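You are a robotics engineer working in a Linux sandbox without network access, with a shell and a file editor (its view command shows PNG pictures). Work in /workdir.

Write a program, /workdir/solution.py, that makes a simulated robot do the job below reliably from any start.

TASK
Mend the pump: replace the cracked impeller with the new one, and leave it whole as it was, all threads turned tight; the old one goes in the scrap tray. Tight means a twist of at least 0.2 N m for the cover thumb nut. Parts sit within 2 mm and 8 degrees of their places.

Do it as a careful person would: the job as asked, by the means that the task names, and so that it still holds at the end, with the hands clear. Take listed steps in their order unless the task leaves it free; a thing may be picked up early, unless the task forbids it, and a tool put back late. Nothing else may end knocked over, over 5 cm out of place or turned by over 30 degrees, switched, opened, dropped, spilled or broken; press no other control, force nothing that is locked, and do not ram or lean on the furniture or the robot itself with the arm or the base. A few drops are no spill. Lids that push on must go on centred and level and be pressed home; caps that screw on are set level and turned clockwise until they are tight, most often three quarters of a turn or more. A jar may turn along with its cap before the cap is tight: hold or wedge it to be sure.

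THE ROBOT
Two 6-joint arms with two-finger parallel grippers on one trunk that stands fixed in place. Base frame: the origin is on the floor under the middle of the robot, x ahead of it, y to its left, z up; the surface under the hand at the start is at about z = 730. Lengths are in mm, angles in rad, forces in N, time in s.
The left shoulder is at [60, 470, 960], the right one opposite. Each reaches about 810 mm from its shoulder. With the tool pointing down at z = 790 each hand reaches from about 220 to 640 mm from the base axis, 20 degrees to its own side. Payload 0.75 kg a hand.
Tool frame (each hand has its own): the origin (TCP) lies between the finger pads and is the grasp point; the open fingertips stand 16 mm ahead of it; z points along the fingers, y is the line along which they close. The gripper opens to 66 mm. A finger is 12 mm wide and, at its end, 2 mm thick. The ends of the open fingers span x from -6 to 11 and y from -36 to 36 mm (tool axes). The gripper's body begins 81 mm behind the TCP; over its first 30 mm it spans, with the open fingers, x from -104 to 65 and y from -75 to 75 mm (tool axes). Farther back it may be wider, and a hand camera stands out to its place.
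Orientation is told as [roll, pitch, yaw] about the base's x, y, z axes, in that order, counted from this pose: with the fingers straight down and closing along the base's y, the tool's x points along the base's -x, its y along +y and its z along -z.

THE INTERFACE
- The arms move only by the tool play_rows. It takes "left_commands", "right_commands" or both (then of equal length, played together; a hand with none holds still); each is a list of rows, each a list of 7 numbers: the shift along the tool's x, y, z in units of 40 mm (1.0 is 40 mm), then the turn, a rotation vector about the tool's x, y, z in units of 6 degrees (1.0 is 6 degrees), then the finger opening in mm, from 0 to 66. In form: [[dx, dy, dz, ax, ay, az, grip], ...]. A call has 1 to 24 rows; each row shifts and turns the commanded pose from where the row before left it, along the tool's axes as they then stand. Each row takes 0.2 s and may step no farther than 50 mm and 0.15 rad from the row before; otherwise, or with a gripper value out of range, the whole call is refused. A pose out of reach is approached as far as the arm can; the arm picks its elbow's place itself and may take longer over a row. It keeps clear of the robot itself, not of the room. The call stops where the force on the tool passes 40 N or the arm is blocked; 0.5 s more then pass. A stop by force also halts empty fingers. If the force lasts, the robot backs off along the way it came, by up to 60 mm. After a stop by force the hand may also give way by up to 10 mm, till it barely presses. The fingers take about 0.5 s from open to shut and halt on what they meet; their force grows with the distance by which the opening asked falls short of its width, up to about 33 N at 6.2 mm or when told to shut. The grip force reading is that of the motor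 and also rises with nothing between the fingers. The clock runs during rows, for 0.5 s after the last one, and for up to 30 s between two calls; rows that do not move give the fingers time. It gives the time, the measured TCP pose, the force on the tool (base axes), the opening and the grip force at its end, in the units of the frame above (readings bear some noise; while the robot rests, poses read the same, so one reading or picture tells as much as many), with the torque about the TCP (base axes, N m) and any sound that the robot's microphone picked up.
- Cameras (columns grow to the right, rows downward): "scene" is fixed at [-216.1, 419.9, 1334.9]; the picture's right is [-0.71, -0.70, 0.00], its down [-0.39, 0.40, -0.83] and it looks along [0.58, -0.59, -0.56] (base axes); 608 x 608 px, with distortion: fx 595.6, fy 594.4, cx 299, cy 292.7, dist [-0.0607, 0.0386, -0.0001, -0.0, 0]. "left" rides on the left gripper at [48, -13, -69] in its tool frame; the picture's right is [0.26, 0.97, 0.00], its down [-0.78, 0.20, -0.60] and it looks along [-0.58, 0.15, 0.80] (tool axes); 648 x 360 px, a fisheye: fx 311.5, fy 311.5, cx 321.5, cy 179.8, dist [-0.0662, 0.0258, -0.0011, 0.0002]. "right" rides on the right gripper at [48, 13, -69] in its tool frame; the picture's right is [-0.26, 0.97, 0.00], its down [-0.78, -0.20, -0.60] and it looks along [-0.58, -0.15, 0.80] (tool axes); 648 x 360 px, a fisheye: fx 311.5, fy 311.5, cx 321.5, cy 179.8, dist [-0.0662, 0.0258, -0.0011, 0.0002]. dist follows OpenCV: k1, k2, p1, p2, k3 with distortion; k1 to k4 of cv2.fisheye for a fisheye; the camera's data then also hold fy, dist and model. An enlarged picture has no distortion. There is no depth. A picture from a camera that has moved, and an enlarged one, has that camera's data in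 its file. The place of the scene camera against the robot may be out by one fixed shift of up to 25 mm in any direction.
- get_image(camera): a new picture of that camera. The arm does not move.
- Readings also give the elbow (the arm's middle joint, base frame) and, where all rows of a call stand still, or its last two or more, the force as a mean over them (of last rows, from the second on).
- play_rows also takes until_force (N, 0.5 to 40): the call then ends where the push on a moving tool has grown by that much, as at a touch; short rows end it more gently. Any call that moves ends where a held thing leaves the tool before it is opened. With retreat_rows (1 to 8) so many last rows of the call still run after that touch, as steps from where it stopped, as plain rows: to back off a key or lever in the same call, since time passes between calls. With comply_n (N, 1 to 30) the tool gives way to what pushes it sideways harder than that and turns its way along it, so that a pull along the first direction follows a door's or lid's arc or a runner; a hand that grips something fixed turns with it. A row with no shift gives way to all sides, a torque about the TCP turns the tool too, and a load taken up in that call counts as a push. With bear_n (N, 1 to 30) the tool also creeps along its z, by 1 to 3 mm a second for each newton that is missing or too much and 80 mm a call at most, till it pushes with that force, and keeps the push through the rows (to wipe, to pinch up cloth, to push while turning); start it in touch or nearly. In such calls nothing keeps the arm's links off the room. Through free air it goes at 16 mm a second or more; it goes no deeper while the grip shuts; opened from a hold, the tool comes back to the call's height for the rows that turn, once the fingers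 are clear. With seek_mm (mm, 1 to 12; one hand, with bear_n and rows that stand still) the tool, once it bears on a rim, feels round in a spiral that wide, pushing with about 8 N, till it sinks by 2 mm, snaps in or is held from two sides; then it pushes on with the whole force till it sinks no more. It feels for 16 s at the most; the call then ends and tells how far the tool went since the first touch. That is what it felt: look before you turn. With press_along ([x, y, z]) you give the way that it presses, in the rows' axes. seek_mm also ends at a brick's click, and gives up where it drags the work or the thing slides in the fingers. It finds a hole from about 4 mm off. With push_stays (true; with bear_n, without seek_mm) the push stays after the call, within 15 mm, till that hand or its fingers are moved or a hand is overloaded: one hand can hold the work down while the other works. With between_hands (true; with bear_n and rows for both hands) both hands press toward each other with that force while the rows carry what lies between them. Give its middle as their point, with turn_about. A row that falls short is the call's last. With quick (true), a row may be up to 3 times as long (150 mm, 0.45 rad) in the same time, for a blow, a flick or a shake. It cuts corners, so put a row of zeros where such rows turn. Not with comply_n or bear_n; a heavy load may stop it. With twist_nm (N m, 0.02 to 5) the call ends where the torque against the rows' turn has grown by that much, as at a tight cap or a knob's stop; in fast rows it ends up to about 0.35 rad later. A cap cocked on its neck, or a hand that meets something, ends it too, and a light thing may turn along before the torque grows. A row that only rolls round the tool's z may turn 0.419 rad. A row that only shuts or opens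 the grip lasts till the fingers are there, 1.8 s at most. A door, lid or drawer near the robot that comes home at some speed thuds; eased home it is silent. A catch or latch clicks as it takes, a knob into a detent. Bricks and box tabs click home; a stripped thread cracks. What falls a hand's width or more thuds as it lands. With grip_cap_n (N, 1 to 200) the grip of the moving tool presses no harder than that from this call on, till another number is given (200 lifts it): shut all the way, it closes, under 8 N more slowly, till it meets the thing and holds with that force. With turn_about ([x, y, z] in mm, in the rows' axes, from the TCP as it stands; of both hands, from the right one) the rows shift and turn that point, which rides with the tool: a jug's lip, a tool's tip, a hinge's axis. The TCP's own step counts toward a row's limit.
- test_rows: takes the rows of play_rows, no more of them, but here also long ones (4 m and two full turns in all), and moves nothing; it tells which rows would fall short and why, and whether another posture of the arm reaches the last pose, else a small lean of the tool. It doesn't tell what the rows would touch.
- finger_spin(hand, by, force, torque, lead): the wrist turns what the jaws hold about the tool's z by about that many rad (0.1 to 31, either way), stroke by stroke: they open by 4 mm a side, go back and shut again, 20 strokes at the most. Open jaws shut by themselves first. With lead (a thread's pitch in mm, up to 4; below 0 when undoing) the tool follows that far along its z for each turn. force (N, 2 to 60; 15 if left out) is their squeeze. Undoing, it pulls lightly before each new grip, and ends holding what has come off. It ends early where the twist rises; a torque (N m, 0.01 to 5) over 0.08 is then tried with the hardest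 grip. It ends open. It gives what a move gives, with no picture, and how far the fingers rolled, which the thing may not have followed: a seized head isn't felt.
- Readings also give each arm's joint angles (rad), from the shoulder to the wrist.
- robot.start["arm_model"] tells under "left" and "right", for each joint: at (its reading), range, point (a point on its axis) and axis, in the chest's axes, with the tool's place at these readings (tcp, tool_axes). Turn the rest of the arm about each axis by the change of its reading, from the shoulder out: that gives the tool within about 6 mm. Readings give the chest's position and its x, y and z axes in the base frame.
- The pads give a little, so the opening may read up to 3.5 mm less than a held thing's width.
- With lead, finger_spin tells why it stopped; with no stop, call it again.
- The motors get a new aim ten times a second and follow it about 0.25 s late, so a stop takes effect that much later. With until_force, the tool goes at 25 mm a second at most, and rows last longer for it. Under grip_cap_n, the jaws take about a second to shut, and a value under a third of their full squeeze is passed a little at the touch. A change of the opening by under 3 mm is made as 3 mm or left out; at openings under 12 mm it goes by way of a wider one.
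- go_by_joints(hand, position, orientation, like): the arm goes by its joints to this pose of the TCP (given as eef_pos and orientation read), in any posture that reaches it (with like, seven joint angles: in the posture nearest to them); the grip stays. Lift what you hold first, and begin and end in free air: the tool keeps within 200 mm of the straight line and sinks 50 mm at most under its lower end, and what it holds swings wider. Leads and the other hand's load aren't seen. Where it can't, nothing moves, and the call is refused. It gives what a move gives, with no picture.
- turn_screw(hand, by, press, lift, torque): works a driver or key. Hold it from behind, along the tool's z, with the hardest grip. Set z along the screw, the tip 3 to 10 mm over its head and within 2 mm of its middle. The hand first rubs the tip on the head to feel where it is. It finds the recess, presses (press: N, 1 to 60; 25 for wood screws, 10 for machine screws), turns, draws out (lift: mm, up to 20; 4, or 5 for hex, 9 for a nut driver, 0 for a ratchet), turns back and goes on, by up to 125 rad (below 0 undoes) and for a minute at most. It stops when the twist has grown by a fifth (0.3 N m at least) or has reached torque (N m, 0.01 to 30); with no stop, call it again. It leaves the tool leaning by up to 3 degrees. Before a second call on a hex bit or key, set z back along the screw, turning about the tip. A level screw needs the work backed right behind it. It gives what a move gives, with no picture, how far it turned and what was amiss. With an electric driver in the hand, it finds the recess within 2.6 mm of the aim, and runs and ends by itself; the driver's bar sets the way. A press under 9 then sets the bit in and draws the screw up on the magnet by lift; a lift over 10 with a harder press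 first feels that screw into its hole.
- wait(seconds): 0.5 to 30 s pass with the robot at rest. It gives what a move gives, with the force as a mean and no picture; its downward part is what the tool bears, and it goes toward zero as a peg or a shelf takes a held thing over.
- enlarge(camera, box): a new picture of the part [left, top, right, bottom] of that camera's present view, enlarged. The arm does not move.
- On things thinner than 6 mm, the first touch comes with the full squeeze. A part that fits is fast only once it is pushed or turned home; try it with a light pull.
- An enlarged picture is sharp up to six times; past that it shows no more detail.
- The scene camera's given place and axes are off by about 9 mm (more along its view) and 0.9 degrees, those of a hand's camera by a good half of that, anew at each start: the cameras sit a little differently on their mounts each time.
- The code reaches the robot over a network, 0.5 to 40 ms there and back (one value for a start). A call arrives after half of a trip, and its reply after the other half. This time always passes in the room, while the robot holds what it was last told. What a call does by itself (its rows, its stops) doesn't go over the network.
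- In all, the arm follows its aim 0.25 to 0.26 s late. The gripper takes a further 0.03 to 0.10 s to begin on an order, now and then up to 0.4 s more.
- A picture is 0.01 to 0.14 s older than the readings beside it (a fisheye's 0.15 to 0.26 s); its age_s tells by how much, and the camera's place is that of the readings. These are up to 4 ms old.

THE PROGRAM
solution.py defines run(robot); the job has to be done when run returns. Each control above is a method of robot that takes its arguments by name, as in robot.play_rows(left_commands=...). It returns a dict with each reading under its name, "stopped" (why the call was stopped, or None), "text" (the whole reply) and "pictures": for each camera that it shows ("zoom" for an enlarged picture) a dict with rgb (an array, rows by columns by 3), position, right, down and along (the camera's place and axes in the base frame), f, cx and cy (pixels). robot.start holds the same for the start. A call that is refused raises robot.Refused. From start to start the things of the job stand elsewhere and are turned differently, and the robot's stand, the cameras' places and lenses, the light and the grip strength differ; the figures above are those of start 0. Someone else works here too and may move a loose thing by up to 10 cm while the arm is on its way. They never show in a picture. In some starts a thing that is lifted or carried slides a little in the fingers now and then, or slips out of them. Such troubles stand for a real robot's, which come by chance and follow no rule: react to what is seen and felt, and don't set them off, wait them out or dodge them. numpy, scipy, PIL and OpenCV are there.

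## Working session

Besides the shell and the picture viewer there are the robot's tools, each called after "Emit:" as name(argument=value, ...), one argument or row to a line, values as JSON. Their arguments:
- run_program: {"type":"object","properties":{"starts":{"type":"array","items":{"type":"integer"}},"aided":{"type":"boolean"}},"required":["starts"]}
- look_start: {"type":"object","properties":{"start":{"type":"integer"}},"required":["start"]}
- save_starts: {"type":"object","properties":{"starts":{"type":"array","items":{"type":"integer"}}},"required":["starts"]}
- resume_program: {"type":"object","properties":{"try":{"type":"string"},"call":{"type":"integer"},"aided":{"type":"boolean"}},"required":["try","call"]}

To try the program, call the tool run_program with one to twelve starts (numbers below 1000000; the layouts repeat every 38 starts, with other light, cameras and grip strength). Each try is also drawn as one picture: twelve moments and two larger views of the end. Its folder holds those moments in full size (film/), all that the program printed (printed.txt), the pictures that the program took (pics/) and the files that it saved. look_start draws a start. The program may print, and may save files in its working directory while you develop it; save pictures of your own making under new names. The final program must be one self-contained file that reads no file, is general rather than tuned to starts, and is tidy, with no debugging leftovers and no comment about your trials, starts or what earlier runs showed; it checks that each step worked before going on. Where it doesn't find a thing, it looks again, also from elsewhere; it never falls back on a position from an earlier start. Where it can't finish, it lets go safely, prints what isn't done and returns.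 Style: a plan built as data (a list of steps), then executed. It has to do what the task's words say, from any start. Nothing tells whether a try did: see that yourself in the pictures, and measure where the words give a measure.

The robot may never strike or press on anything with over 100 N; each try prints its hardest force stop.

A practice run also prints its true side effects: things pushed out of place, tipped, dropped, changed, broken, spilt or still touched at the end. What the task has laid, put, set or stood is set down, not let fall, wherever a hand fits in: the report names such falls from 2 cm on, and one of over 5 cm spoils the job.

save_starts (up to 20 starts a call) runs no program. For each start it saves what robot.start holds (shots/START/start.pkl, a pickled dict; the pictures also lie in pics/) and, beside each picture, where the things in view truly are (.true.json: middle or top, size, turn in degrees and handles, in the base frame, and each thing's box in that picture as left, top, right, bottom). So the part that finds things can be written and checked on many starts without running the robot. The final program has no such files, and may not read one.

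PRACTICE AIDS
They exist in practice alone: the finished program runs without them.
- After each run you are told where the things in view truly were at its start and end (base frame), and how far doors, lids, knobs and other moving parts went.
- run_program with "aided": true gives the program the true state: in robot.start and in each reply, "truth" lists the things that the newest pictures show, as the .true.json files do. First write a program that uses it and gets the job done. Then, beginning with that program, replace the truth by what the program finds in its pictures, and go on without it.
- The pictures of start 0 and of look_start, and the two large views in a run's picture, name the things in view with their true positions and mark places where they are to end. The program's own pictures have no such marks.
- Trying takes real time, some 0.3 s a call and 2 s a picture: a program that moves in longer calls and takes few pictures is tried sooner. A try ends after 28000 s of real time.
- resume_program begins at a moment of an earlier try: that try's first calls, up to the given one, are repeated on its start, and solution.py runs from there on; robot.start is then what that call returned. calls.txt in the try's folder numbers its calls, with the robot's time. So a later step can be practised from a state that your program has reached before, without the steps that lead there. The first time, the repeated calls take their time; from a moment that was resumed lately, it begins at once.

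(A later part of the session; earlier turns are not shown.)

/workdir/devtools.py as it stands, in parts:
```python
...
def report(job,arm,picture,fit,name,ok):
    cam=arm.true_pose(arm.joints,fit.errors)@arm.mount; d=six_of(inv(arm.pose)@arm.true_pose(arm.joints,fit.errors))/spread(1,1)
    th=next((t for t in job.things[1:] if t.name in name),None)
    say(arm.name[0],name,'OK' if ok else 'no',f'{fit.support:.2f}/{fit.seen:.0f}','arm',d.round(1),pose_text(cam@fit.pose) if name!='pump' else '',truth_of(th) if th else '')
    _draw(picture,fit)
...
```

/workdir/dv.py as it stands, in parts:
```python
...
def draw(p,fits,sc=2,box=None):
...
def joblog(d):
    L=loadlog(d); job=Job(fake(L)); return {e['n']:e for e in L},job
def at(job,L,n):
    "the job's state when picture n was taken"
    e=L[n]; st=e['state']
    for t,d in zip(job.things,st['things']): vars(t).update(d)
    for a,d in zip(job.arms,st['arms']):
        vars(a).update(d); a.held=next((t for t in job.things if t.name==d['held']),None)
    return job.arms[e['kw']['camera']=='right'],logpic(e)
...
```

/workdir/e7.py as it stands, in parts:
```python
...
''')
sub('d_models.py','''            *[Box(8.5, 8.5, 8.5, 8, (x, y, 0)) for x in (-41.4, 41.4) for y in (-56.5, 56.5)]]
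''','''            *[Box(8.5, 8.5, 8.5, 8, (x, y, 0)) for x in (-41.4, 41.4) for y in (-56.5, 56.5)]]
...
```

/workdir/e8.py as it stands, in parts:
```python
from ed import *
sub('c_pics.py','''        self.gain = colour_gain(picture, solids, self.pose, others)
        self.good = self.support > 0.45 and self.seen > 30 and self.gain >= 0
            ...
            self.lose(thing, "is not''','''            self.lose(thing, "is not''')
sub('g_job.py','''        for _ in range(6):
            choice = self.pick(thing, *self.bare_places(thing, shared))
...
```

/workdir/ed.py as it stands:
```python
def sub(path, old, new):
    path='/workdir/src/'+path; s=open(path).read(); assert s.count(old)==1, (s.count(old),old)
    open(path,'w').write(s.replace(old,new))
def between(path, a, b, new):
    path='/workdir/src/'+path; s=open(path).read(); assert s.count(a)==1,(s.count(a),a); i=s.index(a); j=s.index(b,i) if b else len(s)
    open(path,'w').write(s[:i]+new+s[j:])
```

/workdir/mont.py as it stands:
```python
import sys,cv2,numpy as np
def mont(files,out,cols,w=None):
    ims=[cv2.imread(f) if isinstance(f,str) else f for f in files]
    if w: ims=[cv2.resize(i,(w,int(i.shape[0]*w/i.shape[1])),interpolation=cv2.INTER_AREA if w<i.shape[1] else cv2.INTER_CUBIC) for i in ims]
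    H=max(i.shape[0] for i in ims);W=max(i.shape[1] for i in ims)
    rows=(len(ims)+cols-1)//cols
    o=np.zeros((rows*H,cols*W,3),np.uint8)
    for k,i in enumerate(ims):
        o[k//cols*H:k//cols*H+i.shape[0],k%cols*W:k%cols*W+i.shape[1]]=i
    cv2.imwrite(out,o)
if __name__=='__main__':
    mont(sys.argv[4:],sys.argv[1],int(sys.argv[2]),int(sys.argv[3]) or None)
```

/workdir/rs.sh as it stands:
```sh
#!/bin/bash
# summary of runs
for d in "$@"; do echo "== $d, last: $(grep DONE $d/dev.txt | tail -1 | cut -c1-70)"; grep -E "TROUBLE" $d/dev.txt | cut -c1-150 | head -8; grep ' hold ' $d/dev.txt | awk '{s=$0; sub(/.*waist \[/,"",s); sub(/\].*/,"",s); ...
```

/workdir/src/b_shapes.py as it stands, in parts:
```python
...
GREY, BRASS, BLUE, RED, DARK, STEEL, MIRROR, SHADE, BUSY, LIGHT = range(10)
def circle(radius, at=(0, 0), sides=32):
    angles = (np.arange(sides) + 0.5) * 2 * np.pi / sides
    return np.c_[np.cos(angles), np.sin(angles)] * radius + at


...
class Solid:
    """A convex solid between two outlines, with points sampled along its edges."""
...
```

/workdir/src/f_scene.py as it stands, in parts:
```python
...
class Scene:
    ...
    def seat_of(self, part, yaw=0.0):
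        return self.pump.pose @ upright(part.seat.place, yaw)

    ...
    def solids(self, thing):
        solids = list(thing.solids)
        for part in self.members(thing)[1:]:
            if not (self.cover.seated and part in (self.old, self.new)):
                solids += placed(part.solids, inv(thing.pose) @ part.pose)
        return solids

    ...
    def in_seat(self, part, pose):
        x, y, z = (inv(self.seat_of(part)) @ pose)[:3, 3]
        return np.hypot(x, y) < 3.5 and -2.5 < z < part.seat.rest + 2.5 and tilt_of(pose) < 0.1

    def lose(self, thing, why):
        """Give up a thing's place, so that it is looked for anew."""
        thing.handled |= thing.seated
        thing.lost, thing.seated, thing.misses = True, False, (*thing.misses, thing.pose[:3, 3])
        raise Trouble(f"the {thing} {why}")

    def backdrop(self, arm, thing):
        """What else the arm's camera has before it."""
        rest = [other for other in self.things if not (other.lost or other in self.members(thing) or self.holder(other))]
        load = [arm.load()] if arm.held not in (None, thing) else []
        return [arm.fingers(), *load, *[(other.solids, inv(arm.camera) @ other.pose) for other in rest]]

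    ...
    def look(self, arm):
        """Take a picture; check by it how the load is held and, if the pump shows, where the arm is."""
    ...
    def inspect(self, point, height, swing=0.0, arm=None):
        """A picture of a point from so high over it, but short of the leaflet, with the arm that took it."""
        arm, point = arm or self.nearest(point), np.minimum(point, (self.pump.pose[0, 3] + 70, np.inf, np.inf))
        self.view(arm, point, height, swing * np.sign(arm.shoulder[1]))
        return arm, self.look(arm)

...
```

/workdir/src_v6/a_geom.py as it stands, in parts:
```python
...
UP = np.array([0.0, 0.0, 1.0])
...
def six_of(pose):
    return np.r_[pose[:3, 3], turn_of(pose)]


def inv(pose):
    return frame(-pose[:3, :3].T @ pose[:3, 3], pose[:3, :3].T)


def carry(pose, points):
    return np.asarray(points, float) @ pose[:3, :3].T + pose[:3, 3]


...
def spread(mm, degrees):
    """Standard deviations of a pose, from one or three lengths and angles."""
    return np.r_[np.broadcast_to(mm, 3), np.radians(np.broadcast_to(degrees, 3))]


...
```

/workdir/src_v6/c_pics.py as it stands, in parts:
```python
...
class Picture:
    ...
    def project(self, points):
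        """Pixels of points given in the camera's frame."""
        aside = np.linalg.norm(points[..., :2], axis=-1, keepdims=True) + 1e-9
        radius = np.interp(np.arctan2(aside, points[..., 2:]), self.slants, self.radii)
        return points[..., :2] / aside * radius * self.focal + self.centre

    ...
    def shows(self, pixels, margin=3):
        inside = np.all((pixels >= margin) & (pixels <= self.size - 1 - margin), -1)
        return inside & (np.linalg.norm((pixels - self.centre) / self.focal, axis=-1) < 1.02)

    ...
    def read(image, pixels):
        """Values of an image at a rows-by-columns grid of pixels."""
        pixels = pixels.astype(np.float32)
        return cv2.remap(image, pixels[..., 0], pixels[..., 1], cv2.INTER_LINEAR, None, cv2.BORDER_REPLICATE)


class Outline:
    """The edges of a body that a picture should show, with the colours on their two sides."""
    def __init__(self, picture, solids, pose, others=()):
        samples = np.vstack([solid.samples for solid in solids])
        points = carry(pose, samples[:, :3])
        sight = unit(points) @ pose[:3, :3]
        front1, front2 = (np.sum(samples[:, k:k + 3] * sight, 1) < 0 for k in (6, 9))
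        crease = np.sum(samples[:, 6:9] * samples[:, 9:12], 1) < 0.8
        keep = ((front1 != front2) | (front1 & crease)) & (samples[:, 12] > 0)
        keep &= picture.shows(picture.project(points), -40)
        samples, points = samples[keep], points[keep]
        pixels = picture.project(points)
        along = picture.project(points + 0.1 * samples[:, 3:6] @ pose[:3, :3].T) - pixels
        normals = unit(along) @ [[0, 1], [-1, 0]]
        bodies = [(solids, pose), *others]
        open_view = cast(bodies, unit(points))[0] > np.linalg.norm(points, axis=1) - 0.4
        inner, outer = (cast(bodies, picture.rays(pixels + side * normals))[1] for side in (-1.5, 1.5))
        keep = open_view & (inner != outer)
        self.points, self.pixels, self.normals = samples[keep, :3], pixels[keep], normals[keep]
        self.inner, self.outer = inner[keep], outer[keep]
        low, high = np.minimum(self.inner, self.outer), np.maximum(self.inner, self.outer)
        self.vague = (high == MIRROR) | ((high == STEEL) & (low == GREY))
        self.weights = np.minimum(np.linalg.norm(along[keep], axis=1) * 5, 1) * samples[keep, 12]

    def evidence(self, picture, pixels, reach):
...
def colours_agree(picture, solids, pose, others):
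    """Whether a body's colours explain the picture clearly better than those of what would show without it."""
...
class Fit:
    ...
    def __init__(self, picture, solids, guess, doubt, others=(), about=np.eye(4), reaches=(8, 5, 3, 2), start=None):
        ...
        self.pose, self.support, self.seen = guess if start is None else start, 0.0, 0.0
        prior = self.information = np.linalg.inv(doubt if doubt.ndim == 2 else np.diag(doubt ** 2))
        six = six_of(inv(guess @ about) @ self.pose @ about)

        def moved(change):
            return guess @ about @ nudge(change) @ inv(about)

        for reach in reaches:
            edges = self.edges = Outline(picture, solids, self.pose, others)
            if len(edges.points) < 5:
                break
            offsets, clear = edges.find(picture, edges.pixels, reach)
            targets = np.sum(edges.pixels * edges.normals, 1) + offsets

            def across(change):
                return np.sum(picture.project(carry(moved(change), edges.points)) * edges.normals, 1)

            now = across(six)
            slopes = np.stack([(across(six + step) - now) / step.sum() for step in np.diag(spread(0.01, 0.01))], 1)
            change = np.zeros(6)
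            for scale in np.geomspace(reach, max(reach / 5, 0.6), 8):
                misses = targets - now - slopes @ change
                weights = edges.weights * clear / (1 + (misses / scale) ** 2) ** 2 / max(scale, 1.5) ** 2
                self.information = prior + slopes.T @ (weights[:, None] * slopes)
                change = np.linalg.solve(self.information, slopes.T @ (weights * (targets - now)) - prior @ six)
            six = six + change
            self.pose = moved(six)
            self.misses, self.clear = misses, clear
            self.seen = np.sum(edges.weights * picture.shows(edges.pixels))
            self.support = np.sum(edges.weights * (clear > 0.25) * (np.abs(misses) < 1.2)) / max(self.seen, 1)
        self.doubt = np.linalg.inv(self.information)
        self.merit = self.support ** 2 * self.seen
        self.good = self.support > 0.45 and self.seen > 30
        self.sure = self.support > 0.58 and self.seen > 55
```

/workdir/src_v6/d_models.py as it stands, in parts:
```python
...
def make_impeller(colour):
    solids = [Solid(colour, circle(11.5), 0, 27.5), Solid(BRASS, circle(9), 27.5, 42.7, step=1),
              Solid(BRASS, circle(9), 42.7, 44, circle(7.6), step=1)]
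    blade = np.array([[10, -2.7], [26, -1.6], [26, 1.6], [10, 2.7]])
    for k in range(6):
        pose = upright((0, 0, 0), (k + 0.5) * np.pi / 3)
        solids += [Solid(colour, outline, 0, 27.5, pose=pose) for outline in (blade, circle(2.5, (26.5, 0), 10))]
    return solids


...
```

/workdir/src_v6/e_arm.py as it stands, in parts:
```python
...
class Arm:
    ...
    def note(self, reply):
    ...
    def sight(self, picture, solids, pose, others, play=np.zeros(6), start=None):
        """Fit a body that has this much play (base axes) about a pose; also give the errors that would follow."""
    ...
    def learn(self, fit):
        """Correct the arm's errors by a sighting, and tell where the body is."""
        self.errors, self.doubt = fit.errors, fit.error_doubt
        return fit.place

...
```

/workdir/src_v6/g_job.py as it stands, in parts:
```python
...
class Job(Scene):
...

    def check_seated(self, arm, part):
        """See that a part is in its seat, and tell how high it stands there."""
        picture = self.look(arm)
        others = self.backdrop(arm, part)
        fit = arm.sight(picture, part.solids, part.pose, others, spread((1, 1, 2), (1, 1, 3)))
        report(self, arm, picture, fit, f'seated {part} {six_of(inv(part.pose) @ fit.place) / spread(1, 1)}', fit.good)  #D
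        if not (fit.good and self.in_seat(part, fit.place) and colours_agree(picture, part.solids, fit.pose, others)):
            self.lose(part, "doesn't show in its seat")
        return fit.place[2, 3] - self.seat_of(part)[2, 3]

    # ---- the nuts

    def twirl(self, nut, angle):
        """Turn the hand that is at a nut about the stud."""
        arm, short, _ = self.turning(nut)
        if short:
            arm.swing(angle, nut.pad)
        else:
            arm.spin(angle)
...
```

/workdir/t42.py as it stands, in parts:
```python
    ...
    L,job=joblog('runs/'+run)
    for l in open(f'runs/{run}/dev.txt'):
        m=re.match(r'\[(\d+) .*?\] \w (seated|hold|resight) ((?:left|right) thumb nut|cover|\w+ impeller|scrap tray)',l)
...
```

```bash
cd /workdir && grep -H "seated new" runs/03[01]_*/dev.txt runs/02[6-9]_*/dev.txt | sed -E 's/ arm .*//' | cut -c1-150; sed -n 60,80p dv.py; cat > t44.py <<'EOF'
from dv import *
import re
ims=[]
for d in sorted(glob.glob('runs/03[01]_*')+glob.glob('runs/02[6-9]_*')):
    try: txt=open(d+'/dev.txt').read()
    except Exception: continue
    ns=[int(m) for m in re.findall(r'\[(\d+) \d+s\] . seated new',txt)]
    if not ns: continue
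    L,job=joblog(d)
    for n in ns:
        try: arm,p=at(job,L,n)
        except Exception as e: print(d,n,e); continue
        arm.note(L[n-1]['r'])
        f=arm.sight(p,job.solids(job.pump),job.pump.pose,job.backdrop(arm,job.pump))
        if f.sure: arm.learn(f)
        part=job.new; others=job.backdrop(arm,part)
        fit=arm.sight(p,part.solids,part.pose,others,spread((1,1,2),(1,1,3)))
        print(d,n,f'pump {f.support:.2f}',f'{fit.support:.2f}/{fit.seen:.0f}',(six_of(inv(part.pose)@fit.place)/spread(1,1)).round(1),colours_agree(p,part.solids,fit.pose,others))
        q=p.project(carry(fit.pose,UP*27)); im=draw(p,[fit],3); c=cv2.getRectSubPix(im,(600,600),tuple(map(float,q*3)))
        cv2.putText(c,f'{d[5:]} {fit.support:.2f}/{fit.seen:.0f}',(4,18),0,.6,(0,255,255),2); ims.append((fit.support,c))
ims.sort(key=lambda x:x[0])
mont([c for _,c in ims[:4]],'v/a.png',2)
EOF
timeout 400 python t44.py
```

```text
runs/031_start40/dev.txt:[229 404s] r seated new impeller [-0.11  0.08  0.35  0.22  0.26  0.02] OK 0.49/244
runs/031_start45/dev.txt:[283 469s] r seated new impeller [ 0.05  0.13  0.38  0.09 -0.02 -0.46] OK 0.67/273
runs/031_start46/dev.txt:[433 738s] l seated new impeller [ 0.28 -0.08  0.1  -0.32  0.12 -0.05] OK 0.62/240
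runs/031_start58/dev.txt:[370 644s] l seated new impeller [-0.23  0.18  0.79 -0.09 -0.29 -0.23] OK 0.63/250
runs/031_start60/dev.txt:[266 456s] l seated new impeller [-0.09  0.06  0.44 -0.15 -0.27  0.5 ] OK 0.65/228
runs/031_start93/dev.txt:[404 689s] r seated new impeller [-0.16  0.14  0.84 -0.13 -0.15 -2.75] OK 0.58/237
runs/026_start17/dev.txt:[386 643s] r seated new impeller [ 0.19 -0.09  0.53 -0.12 -0.14 -0.06] OK 0.69/249
runs/026_start4/dev.txt:[268 459s] r seated new impeller [-0.04 -0.08  0.44  0.12 -0.29  0.1 ] OK 0.55/222
runs/026_start6/dev.txt:[297 496s] l seated new impeller [-0.21  0.13  0.61 -0.16 -0.25 -0.04] OK 0.60/242
runs/026_start8/dev.txt:[354 610s] l seated new impeller [-0.01 -0.37  0.18 -0.5  -0.15 -0.09] OK 0.66/247
runs/027_start50/dev.txt:[225 380s] l seated new impeller [-0.25  0.01  0.6  -0.09  0.07 -0.07] OK 0.73/238
runs/027_start52/dev.txt:[227 392s] l seated new impeller [-0.13  0.04  0.62 -0.03 -0.28 -0.18] OK 0.63/260
runs/027_start55/dev.txt:[474 779s] r seated new impeller [-0.3  -0.13  0.8  -0.05 -0.16  0.5 ] OK 0.68/245
runs/027_start63/dev.txt:[265 456s] l seated new impeller [ 0.21  0.23  0.76 -0.34 -0.02 -0.5 ] OK 0.54/264
runs/027_start67/dev.txt:[292 487s] l seated new impeller [ 0.11 -0.16  0.22 -0.11 -0.07 -0.69] OK 0.50/221
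    "the job's state when picture n was taken"
    e=L[n]; st=e['state']
    for t,d in zip(job.things,st['things']): vars(t).update(d)
    for a,d in zip(job.arms,st['arms']):
        vars(a).update(d); a.held=next((t for t in job.things if t.name==d['held']),None)
    return job.arms[e['kw']['camera']=='right'],logpic(e)
for _n in('report','report_hold','truth_of','brief','dev_done'): globals()[_n]=lambda *a:''
runs/026_start17 386 pump 0.85 0.68/249 [ 0.2 -0.1  0.5 -0.1 -0.2 -0.1] True
runs/026_start4 268 pump 0.84 0.56/222 [-0.  -0.1  0.5  0.1 -0.3  0.1] True
runs/026_start6 297 pump 0.86 0.60/242 [-0.2  0.1  0.6 -0.2 -0.2 -0. ] True
runs/026_start8 354 pump 0.83 0.66/247 [-0.  -0.4  0.2 -0.5 -0.1 -0.1] True
runs/027_start50 225 pump 0.88 0.73/238 [-0.2  0.   0.6 -0.1  0.1 -0.1] True
runs/027_start52 227 pump 0.84 0.63/260 [-0.1  0.   0.6 -0.  -0.3 -0.2] True
runs/027_start55 474 pump 0.84 0.68/245 [-0.3 -0.1  0.8 -0.  -0.2  0.5] True
runs/027_start63 265 pump 0.81 0.54/264 [ 0.2  0.2  0.8 -0.3 -0.  -0.5] True
runs/027_start67 292 pump 0.78 0.50/221 [ 0.1 -0.2  0.2 -0.1 -0.1 -0.7] True
runs/031_start40 229 pump 0.78 0.48/244 [-0.1  0.1  0.3  0.2  0.3  0. ] True
runs/031_start45 283 pump 0.85 0.67/273 [ 0.1  0.1  0.4  0.1 -0.  -0.5] True
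runs/031_start46 433 pump 0.83 0.62/240 [ 0.3 -0.1  0.1 -0.3  0.1 -0.1] True
runs/031_start58 370 pump 0.84 0.62/250 [-0.2  0.2  0.8 -0.1 -0.3 -0.2] True
runs/031_start60 266 pump 0.85 0.65/228 [-0.1  0.1  0.4 -0.2 -0.3  0.5] True
runs/031_start93 404 pump 0.76 0.57/237 [-0.1  0.1  0.8 -0.1 -0.2 -2.8] True
```

View /workdir/v/a.png

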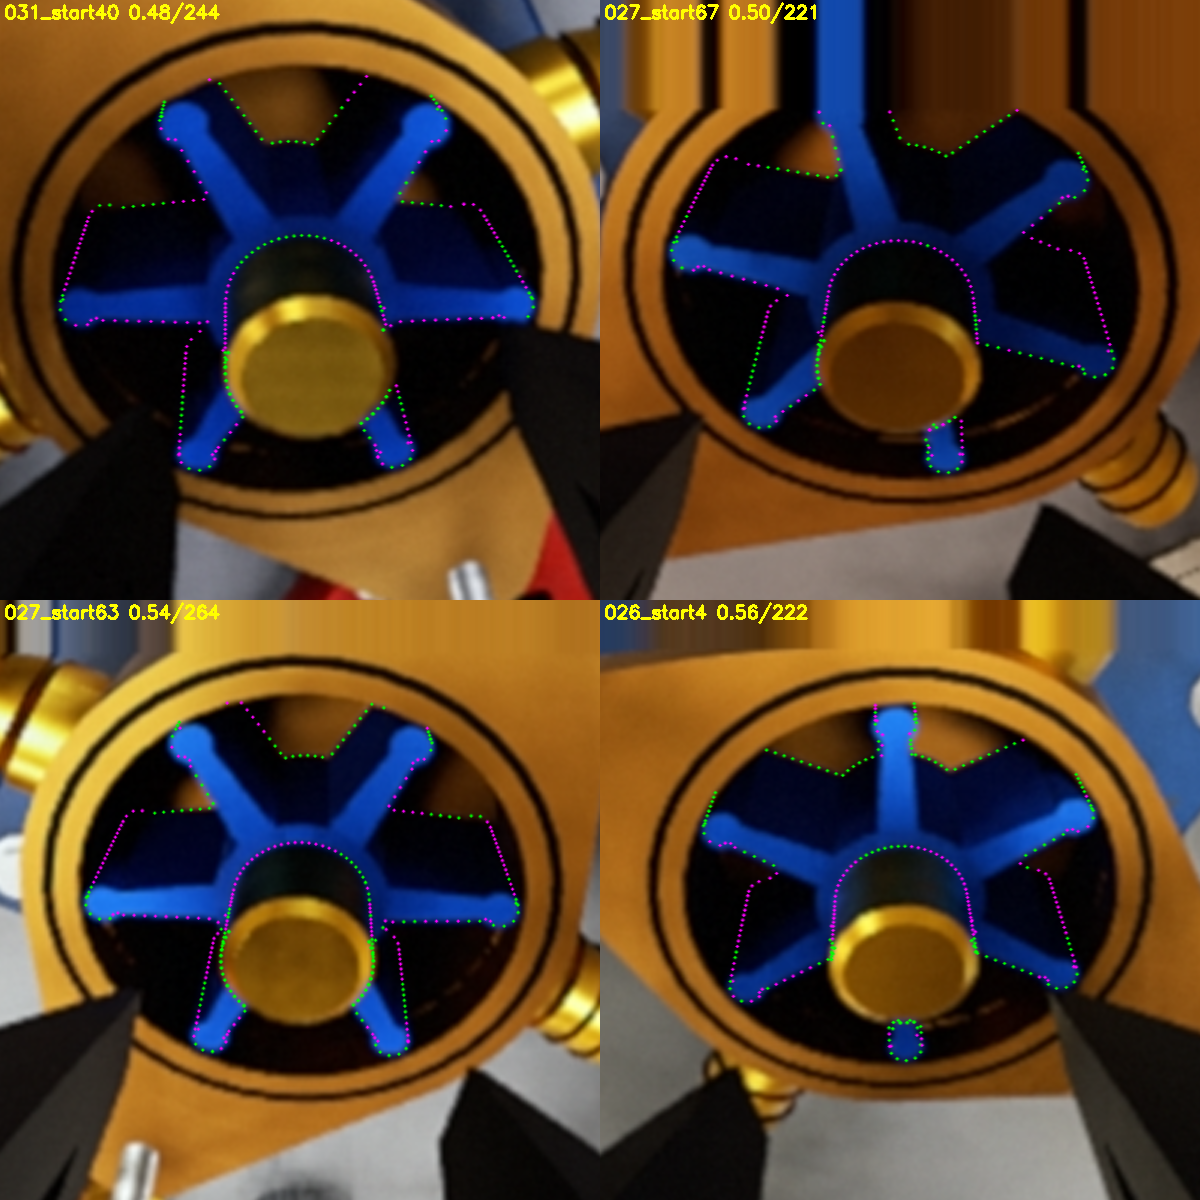

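```bash
cd /workdir && cat > e11.py <<'EOF'
from ed import *
sub('c_pics.py', '''        self.vague = (high == MIRROR) | ((high == STEEL) & (low == GREY))
''', '''        self.vague = (high == MIRROR) | ((high == STEEL) & (low == GREY))
        self.on_bench = low == GREY
''')
sub('c_pics.py', '''            self.misses, self.clear = misses, clear
            self.seen = np.sum(edges.weights * picture.shows(edges.pixels))
            self.support = np.sum(edges.weights * (clear > 0.25) * (np.abs(misses) < 1.2)) / max(self.seen, 1)
''', '''            self.misses, self.clear = misses, clear  #D
            found = (clear > 0.25) & (np.abs(misses) < 1.2)
            lit = edges.on_bench | (picture.read(picture.blurred, edges.pixels[None])[0, :, LIGHT] > 0.25)
            self.seen = np.sum(edges.weights * (found | (lit & picture.shows(edges.pixels))))
            self.support = np.sum(edges.weights * found) / max(self.seen, 1)
''')
sub('c_pics.py', 'edges = self.edges = Outline(picture, solids, self.pose, others)\n', 'edges = Outline(picture, solids, self.pose, others)\n            self.edges = edges  #D\n')
EOF
python e11.py; timeout 400 python t44.py; cat t42.py
```

```text
runs/026_start17 386 pump 0.86 0.72/237 [ 0.2 -0.1  0.5 -0.1 -0.2 -0.1] True
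runs/026_start4 268 pump 0.86 0.62/201 [-0.  -0.1  0.5  0.1 -0.3  0.1] True
runs/026_start6 297 pump 0.87 0.64/226 [-0.2  0.1  0.6 -0.2 -0.2 -0. ] True
runs/026_start8 354 pump 0.86 0.73/224 [-0.  -0.4  0.2 -0.5 -0.1 -0.1] True
runs/027_start50 225 pump 0.89 0.74/233 [-0.2  0.   0.6 -0.1  0.1 -0.1] True
runs/027_start52 227 pump 0.86 0.69/238 [-0.1  0.   0.6 -0.  -0.3 -0.2] True
runs/027_start55 474 pump 0.85 0.70/237 [-0.3 -0.1  0.8 -0.  -0.2  0.5] True
runs/027_start63 265 pump 0.84 0.63/225 [ 0.2  0.2  0.8 -0.3 -0.  -0.5] True
runs/027_start67 292 pump 0.84 0.61/181 [ 0.1 -0.2  0.2 -0.1 -0.1 -0.7] True
runs/031_start40 229 pump 0.82 0.56/209 [-0.1  0.1  0.3  0.2  0.3  0. ] True
runs/031_start45 283 pump 0.86 0.70/265 [ 0.1  0.1  0.4  0.1 -0.  -0.5] True
runs/031_start46 433 pump 0.86 0.70/213 [ 0.3 -0.1  0.1 -0.3  0.1 -0.1] True
runs/031_start58 370 pump 0.86 0.67/232 [-0.2  0.2  0.8 -0.1 -0.3 -0.2] True
runs/031_start60 266 pump 0.89 0.71/208 [-0.1  0.1  0.4 -0.2 -0.3  0.5] True
runs/031_start93 404 pump 0.80 0.62/219 [-0.1  0.1  0.8 -0.1 -0.2 -2.8] True
# gains of true fits
from dv import *
import re,collections
G=collections.defaultdict(list)
for run in sys.argv[1:]:
    L,job=joblog('runs/'+run)
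    for l in open(f'runs/{run}/dev.txt'):
        m=re.match(r'\[(\d+) .*?\] \w (seated|hold|resight) ((?:left|right) thumb nut|cover|\w+ impeller|scrap tray)',l)
        if not m: continue
        n=int(m[1]); arm,p=at(job,L,n); arm.note(L[n-1]['r']); th=next(t for t in job.things if t.name==m[3])
        if arm.held:
            solids,guess=arm.load(); f=Fit(p,solids,guess,spread(2,3),job.backdrop(arm,arm.held),inv(arm.hold)@frame(arm.held.pad),(12,8,5,3,2))
            if arm.held is not th: continue
        else:
            f=arm.sight(p,job.solids(job.pump),job.pump.pose,job.backdrop(arm,job.pump))
            if f.sure: arm.learn(f)
            f=arm.sight(p,th.solids,th.pose,job.backdrop(arm,th),spread((2,2,1),(1,1,3)))
        if f.support>.45: G[m[2],m[3].split()[-1] if 'nut' in m[3] else m[3]].append((f.gain,f.support,run[4:],n))
for k,v in sorted(G.items()):
    v.sort(); print(k,len(v),'gain',np.percentile([x[0] for x in v],[0,10,50,100]),'support',np.percentile([x[1] for x in v],[0,10,50]),[x[2:] for x in v[:2]])
```

```bash
cd /workdir && cat > e12.py <<'EOF'
from ed import *
sub('d_models.py', 'Solid(BRASS, circle(9), 27.5, 42.7, step=1),', 'Solid(BRASS, circle(9), 27.5, 42.7, sure=0.6, step=1),')
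between('g_job.py', '    def check_seated(self, arm, part):', '    # ---- the nuts', '''    def check_seated(self, arm, part):
        """See that a part is in its seat, from other sides too if need be, and tell how high it stands there."""
        for swing in (None, 1.0, -1.0):
            picture = self.inspect(carry(part.pose, UP * 20), 120, swing, arm)[1] if swing else self.look(arm)
            others = self.backdrop(arm, part)
            fit = arm.sight(picture, part.solids, part.pose, others, spread((1, 1, 2), (1, 1, 3)))
            report(self, arm, picture, fit, f'seated {part} {six_of(inv(part.pose) @ fit.place) / spread(1, 1)}', fit.good)  #D
            if fit.good and self.in_seat(part, fit.place) and colours_agree(picture, part.solids, fit.pose, others):
                return fit.place[2, 3] - self.seat_of(part)[2, 3]
        self.lose(part, "doesn't show in its seat")

''')
EOF
python e12.py; timeout 400 python t44.py | cut -c1-60; python build.py dev
```

```text
runs/026_start17 386 pump 0.87 0.74/214 [ 0.2 -0.1  0.5 -0.1
runs/026_start4 268 pump 0.88 0.62/179 [-0.  -0.1  0.5  0.1 
runs/026_start6 297 pump 0.88 0.66/202 [-0.2  0.1  0.6 -0.1 
runs/026_start8 354 pump 0.88 0.76/200 [-0.  -0.4  0.2 -0.5 
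runs/027_start50 225 pump 0.90 0.77/210 [-0.2  0.   0.6 -0. 
runs/027_start52 227 pump 0.87 0.71/214 [-0.1  0.   0.7 -0. 
runs/027_start55 474 pump 0.86 0.72/215 [-0.3 -0.1  0.8 -0. 
runs/027_start63 265 pump 0.85 0.63/197 [ 0.2  0.2  0.7 -0.3
runs/027_start67 292 pump 0.85 0.64/159 [ 0.1 -0.1  0.3 -0.1
runs/031_start40 229 pump 0.83 0.56/184 [-0.1  0.1  0.4  0.2
runs/031_start45 283 pump 0.88 0.71/242 [ 0.   0.1  0.4  0.1
runs/031_start46 433 pump 0.88 0.72/189 [ 0.3 -0.1  0.1 -0.3
runs/031_start58 370 pump 0.87 0.70/210 [-0.2  0.2  0.8 -0.1
runs/031_start60 266 pump 0.90 0.73/184 [-0.1  0.1  0.5 -0.2
runs/031_start93 404 pump 0.81 0.64/197 [-0.1  0.1  0.8 -0.1
1774 lines
```

Emit:
run_program(
  starts=[30,16,35],
  aided=true,
)

```text
start 30: the program ran to its end; ended at 1093 s after 495 calls; force stops 0; side effects: none; picture: runs/036_start30/film.png
truly, at the start (base frame, mm): new impeller middle [287.0, -163.0, 752.0], turned -113.0 degrees; pump cover middle [350.0, 45.0, 821.0], turned -90.0 degrees; cover thumb nut middle [350.0, 99.0, 822.0], turned -90.0 degrees; cover thumb nut middle [350.0, -9.0, 822.0], turned -90.0 degrees; pump scrap top [340.0, 195.0, 734.0], turned -90.0 degrees; scrap tray middle [340.0, 195.0, 741.0], turned -90.0 degrees; black lead boot middle [425.0, -381.0, 754.0], turned 0.0 degrees
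truly, at the end (base frame, mm): new impeller middle [287.0, -163.0, 752.0], turned -113.0 degrees; pump cover middle [390.0, -147.0, 741.0], turned -120.0 degrees; cover thumb nut middle [271.0, -46.0, 737.0], turned -177.0 degrees; cover thumb nut middle [345.0, -71.0, 737.0], turned 165.0 degrees; cracked impeller middle [230.0, 164.0, 752.0], turned 148.0 degrees; pump scrap top [340.0, 195.0, 734.0], turned -90.0 degrees; black lead boot middle [425.0, -381.0, 754.0], turned 0.0 degrees; red lead boot middle [425.0, -443.0, 754.0], turned 0.0 degrees; red lead boot middle [425.0, -505.0, 754.0], turned 0.0 degrees; scrap tray middle [340.0, 195.0, 741.0], turned -90.0 degrees; black coil lead middle [540.0, -381.0, 752.0]; red spark plug lead middle [558.0, -443.0, 750.0]; red spark plug lead middle [558.0, -505.0, 750.0]
Trying to unscrew the right thumb nut and lay it aside: the right thumb nut is not where it was.
Trying to unscrew the right thumb nut and lay it aside: the right thumb nut is not where it was.
Trying to unscrew the right thumb nut and lay it aside: the right thumb nut is not where it was.
Trying to put the cracked impeller in the scrap tray: the cracked impeller is not where it was.
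Trying to put the cracked impeller in the scrap tray: the cracked impeller can't be found.
Trying to put the cracked impeller in the scrap tray: the cracked impeller is not where it was.
Trying to put the cracked impeller in the scrap tray: the cracked impeller is not where it was.
Trying to put the cracked impeller in the scrap tray: the cracked impeller is not where it was.
Not done: put the cracked impeller in the scrap tray; fit the new impeller; fit the cover; screw the left thumb nut on tight; screw the right thumb nut on tight; move the hands clear.

start 16: the program ran to its end; ended at 771 s after 520 calls; force stops 0; side effects: none; picture: runs/036_start16/film.png
truly, at the start (base frame, mm): new impeller middle [423.0, -78.0, 752.0], turned -127.0 degrees; pump cover middle [450.0, 95.0, 821.0], turned -90.0 degrees; cover thumb nut middle [450.0, 149.0, 822.0], turned -90.0 degrees; cover thumb nut middle [450.0, 41.0, 822.0], turned -90.0 degrees; pump scrap top [440.0, 245.0, 734.0], turned -90.0 degrees; scrap tray middle [440.0, 245.0, 741.0], turned -90.0 degrees; leaflet middle [674.0, 80.0, 856.0], turned -92.0 degrees
truly, at the end (base frame, mm): pump cover middle [451.0, 95.0, 821.0], turned -90.0 degrees; cover thumb nut middle [450.0, 149.0, 822.0], turned 38.0 degrees; cover thumb nut middle [450.0, 41.0, 822.0], turned 56.0 degrees; cracked impeller middle [439.0, 242.0, 756.0], turned -75.0 degrees; pump scrap top [440.0, 245.0, 734.0], turned -90.0 degrees; scrap tray middle [440.0, 245.0, 741.0], turned -90.0 degrees; red lead boot middle [525.0, -393.0, 754.0], turned 0.0 degrees; black lead boot middle [525.0, -331.0, 754.0], turned 0.0 degrees; red lead boot middle [525.0, -455.0, 754.0], turned 0.0 degrees
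Trying to fit the new impeller: the new impeller is not where it was.
The pump is mended.

start 35: the program ran to its end; ended at 709 s after 462 calls; force stops 0; side effects: none; picture: runs/036_start35/film.png
truly, at the start (base frame, mm): new impeller middle [327.0, -68.0, 752.0], turned -57.0 degrees; pump cover middle [350.0, 95.0, 821.0], turned -90.0 degrees; cover thumb nut middle [350.0, 149.0, 822.0], turned -90.0 degrees; cover thumb nut middle [350.0, 41.0, 822.0], turned -90.0 degrees; pump scrap top [356.0, 234.0, 734.0], turned -109.0 degrees; scrap tray middle [356.0, 234.0, 741.0], turned -109.0 degrees; leaflet middle [623.0, 44.0, 856.0], turned -72.0 degrees; black lead boot middle [425.0, -331.0, 754.0], turned 0.0 degrees; black coil lead middle [540.0, -331.0, 752.0]; red lead boot middle [425.0, -393.0, 754.0], turned 0.0 degrees
truly, at the end (base frame, mm): pump cover middle [350.0, 94.0, 821.0], turned -90.0 degrees; cover thumb nut middle [350.0, 149.0, 822.0], turned 73.0 degrees; cover thumb nut middle [350.0, 41.0, 822.0], turned 89.0 degrees; cracked impeller middle [356.0, 232.0, 756.0], turned -94.0 degrees; pump scrap top [356.0, 234.0, 734.0], turned -109.0 degrees; red lead boot middle [425.0, -393.0, 754.0], turned 0.0 degrees; black lead boot middle [425.0, -331.0, 754.0], turned 0.0 degrees; red lead boot middle [425.0, -455.0, 754.0], turned 0.0 degrees; scrap tray middle [356.0, 234.0, 741.0], turned -109.0 degrees; black coil lead middle [540.0, -331.0, 752.0]; red spark plug lead middle [558.0, -393.0, 750.0]; red spark plug lead middle [558.0, -455.0, 750.0]
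The pump is mended.
```

```bash
cd /workdir && ./rs.sh runs/036_*; grep -h DONE runs/036_*/dev.txt | grep clear
```

```text
== runs/036_start16, last: [520 771s] DONE move the hands clear cpu 32.03
[211 348s] TROUBLE fit the new impeller the new impeller is not where it was
[136 252s] l hold right thumb nut 0.93/105 waist [ 0.1 -0.  16.5] change [ 0.9 18.2 -2.2] (434.0,44.5,826.3 y1.4 t16.9) T(443,48,833 y38 t16) open 24.1
[141 261s] l hold right thumb nut 0.81/110 waist [ 0.4 -0.  18.5] change [-0.2  2.5  0.8] (345.9,50.8,755.3 y-90.5 t2.3) T(356,52,763 y-55 t2) open 24.1
[239 384s] r hold new impeller 0.87/239 waist [ 2.2 -0.3 13.8] change [0.3 0.3 0.4] (381.2,-141.9,842.9 y32.0 t0.6) T(391,-140,867 y-27 t1) open 15.8
[244 390s] r hold new impeller 0.82/201 waist [ 2.3 -0.2 13.5] change [-0.6  0.5 -0.8] (405.0,-12.8,753.8 y30.9 t0.7) T(416,-11,776 y-29 t0) open 15.8
sinks: 6
[292 453s] l seated new impeller [ 0.27 -0.14  0.28 -0.12 -0.19 -0.28] OK 0.66/167
[327 494s] l seated cover [ 0.04 -0.06  0.12  0.22  0.29  0.07] OK 0.95/140
[364 538s] l seated left thumb nut [ 0.09 -0.02 -0.3  -0.09  0.11  0.05] OK 0.93/125
[424 633s] l seated left thumb nut [ 0.07 -0.09 -0.18 -0.12  0.06 -0.08] OK 0.91/128
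[452 668s] l seated right thumb nut [ 0.04  0.15 -0.54  0.04 -0.08 -0.21] OK 0.94/131
[519 768s] l seated right thumb nut [ 0.03  0.09 -0.15  0.07  0.05  0.09] OK 0.95/127
== runs/036_start30, last: [355 685s] DONE lay the cover aside cpu 160.84
[151 274s] TROUBLE unscrew the right thumb nut and lay it aside the right thumb nut is not where it was
[167 303s] TROUBLE unscrew the right thumb nut and lay it aside the right thumb nut is not where it was
[219 416s] TROUBLE unscrew the right thumb nut and lay it aside the right thumb nut is not where it was
[387 729s] TROUBLE put the cracked impeller in the scrap tray the cracked impeller is not where it was
[437 908s] TROUBLE put the cracked impeller in the scrap tray the cracked impeller can't be found
[450 951s] TROUBLE put the cracked impeller in the scrap tray the cracked impeller is not where it was
[470 1014s] TROUBLE put the cracked impeller in the scrap tray the cracked impeller is not where it was
[490 1075s] TROUBLE put the cracked impeller in the scrap tray the cracked impeller is not where it was
[377 713s] l hold cracked impeller 0.92/178 waist [ 2.1 -0.  16.7] change [ 0.1 -0.  -0.3] (242.6,119.5,843.8 y16.7 t2.5) T(242,118,864 y17 t2) open 16.4
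[381 722s] l hold cracked impeller 0.75/183 waist [ 2.  -0.1 17.8] change [-0.1 -0.3  0. ] (240.2,104.6,756.9 y-119.7 t0.3) T(241,103,778 y-120 t2) open 16.4
sinks: 0
== runs/036_start35, last: [462 709s] DONE move the hands clear cpu 27.44
[63 126s] l hold left thumb nut 0.95/107 waist [ 0.1  0.2 18.2] change [0.3 0.2 0.1] (343.9,146.8,842.5 y-0.2 t0.5) T(350,148,850 y40 t0) open 24.3
[69 139s] l hold left thumb nut 0.97/112 waist [ 0.4  0.2 18.2] change [-0.1  0.1  0. ] (251.4,185.0,755.1 y89.9 t0.5) T(257,186,762 y128 t0) open 24.3
sinks: 6
[245 396s] l seated new impeller [ 0.03 -0.03  0.19 -0.06 -0.04  0.21] OK 0.77/172
[287 450s] l seated cover [-0.34 -0.42  0.3  -0.08 -0.    0.25] OK 0.83/258
[315 486s] l seated left thumb nut [-0.06  0.19 -0.6  -0.15 -0.04  0.03] OK 0.94/130
[368 570s] l seated left thumb nut [ 0.22 -0.06 -0.32  0.02  0.02  0.04] OK 0.76/129
[404 616s] l seated right thumb nut [-0.02  0.04 -0.02 -0.03 -0.01 -0.  ] OK 0.84/130
[460 702s] l seated right thumb nut [-0.04  0.11  0.07  0.03  0.04  0.03] OK 0.80/129
[520 771s] DONE move the hands clear cpu 32.03
[462 709s] DONE move the hands clear cpu 27.44
```

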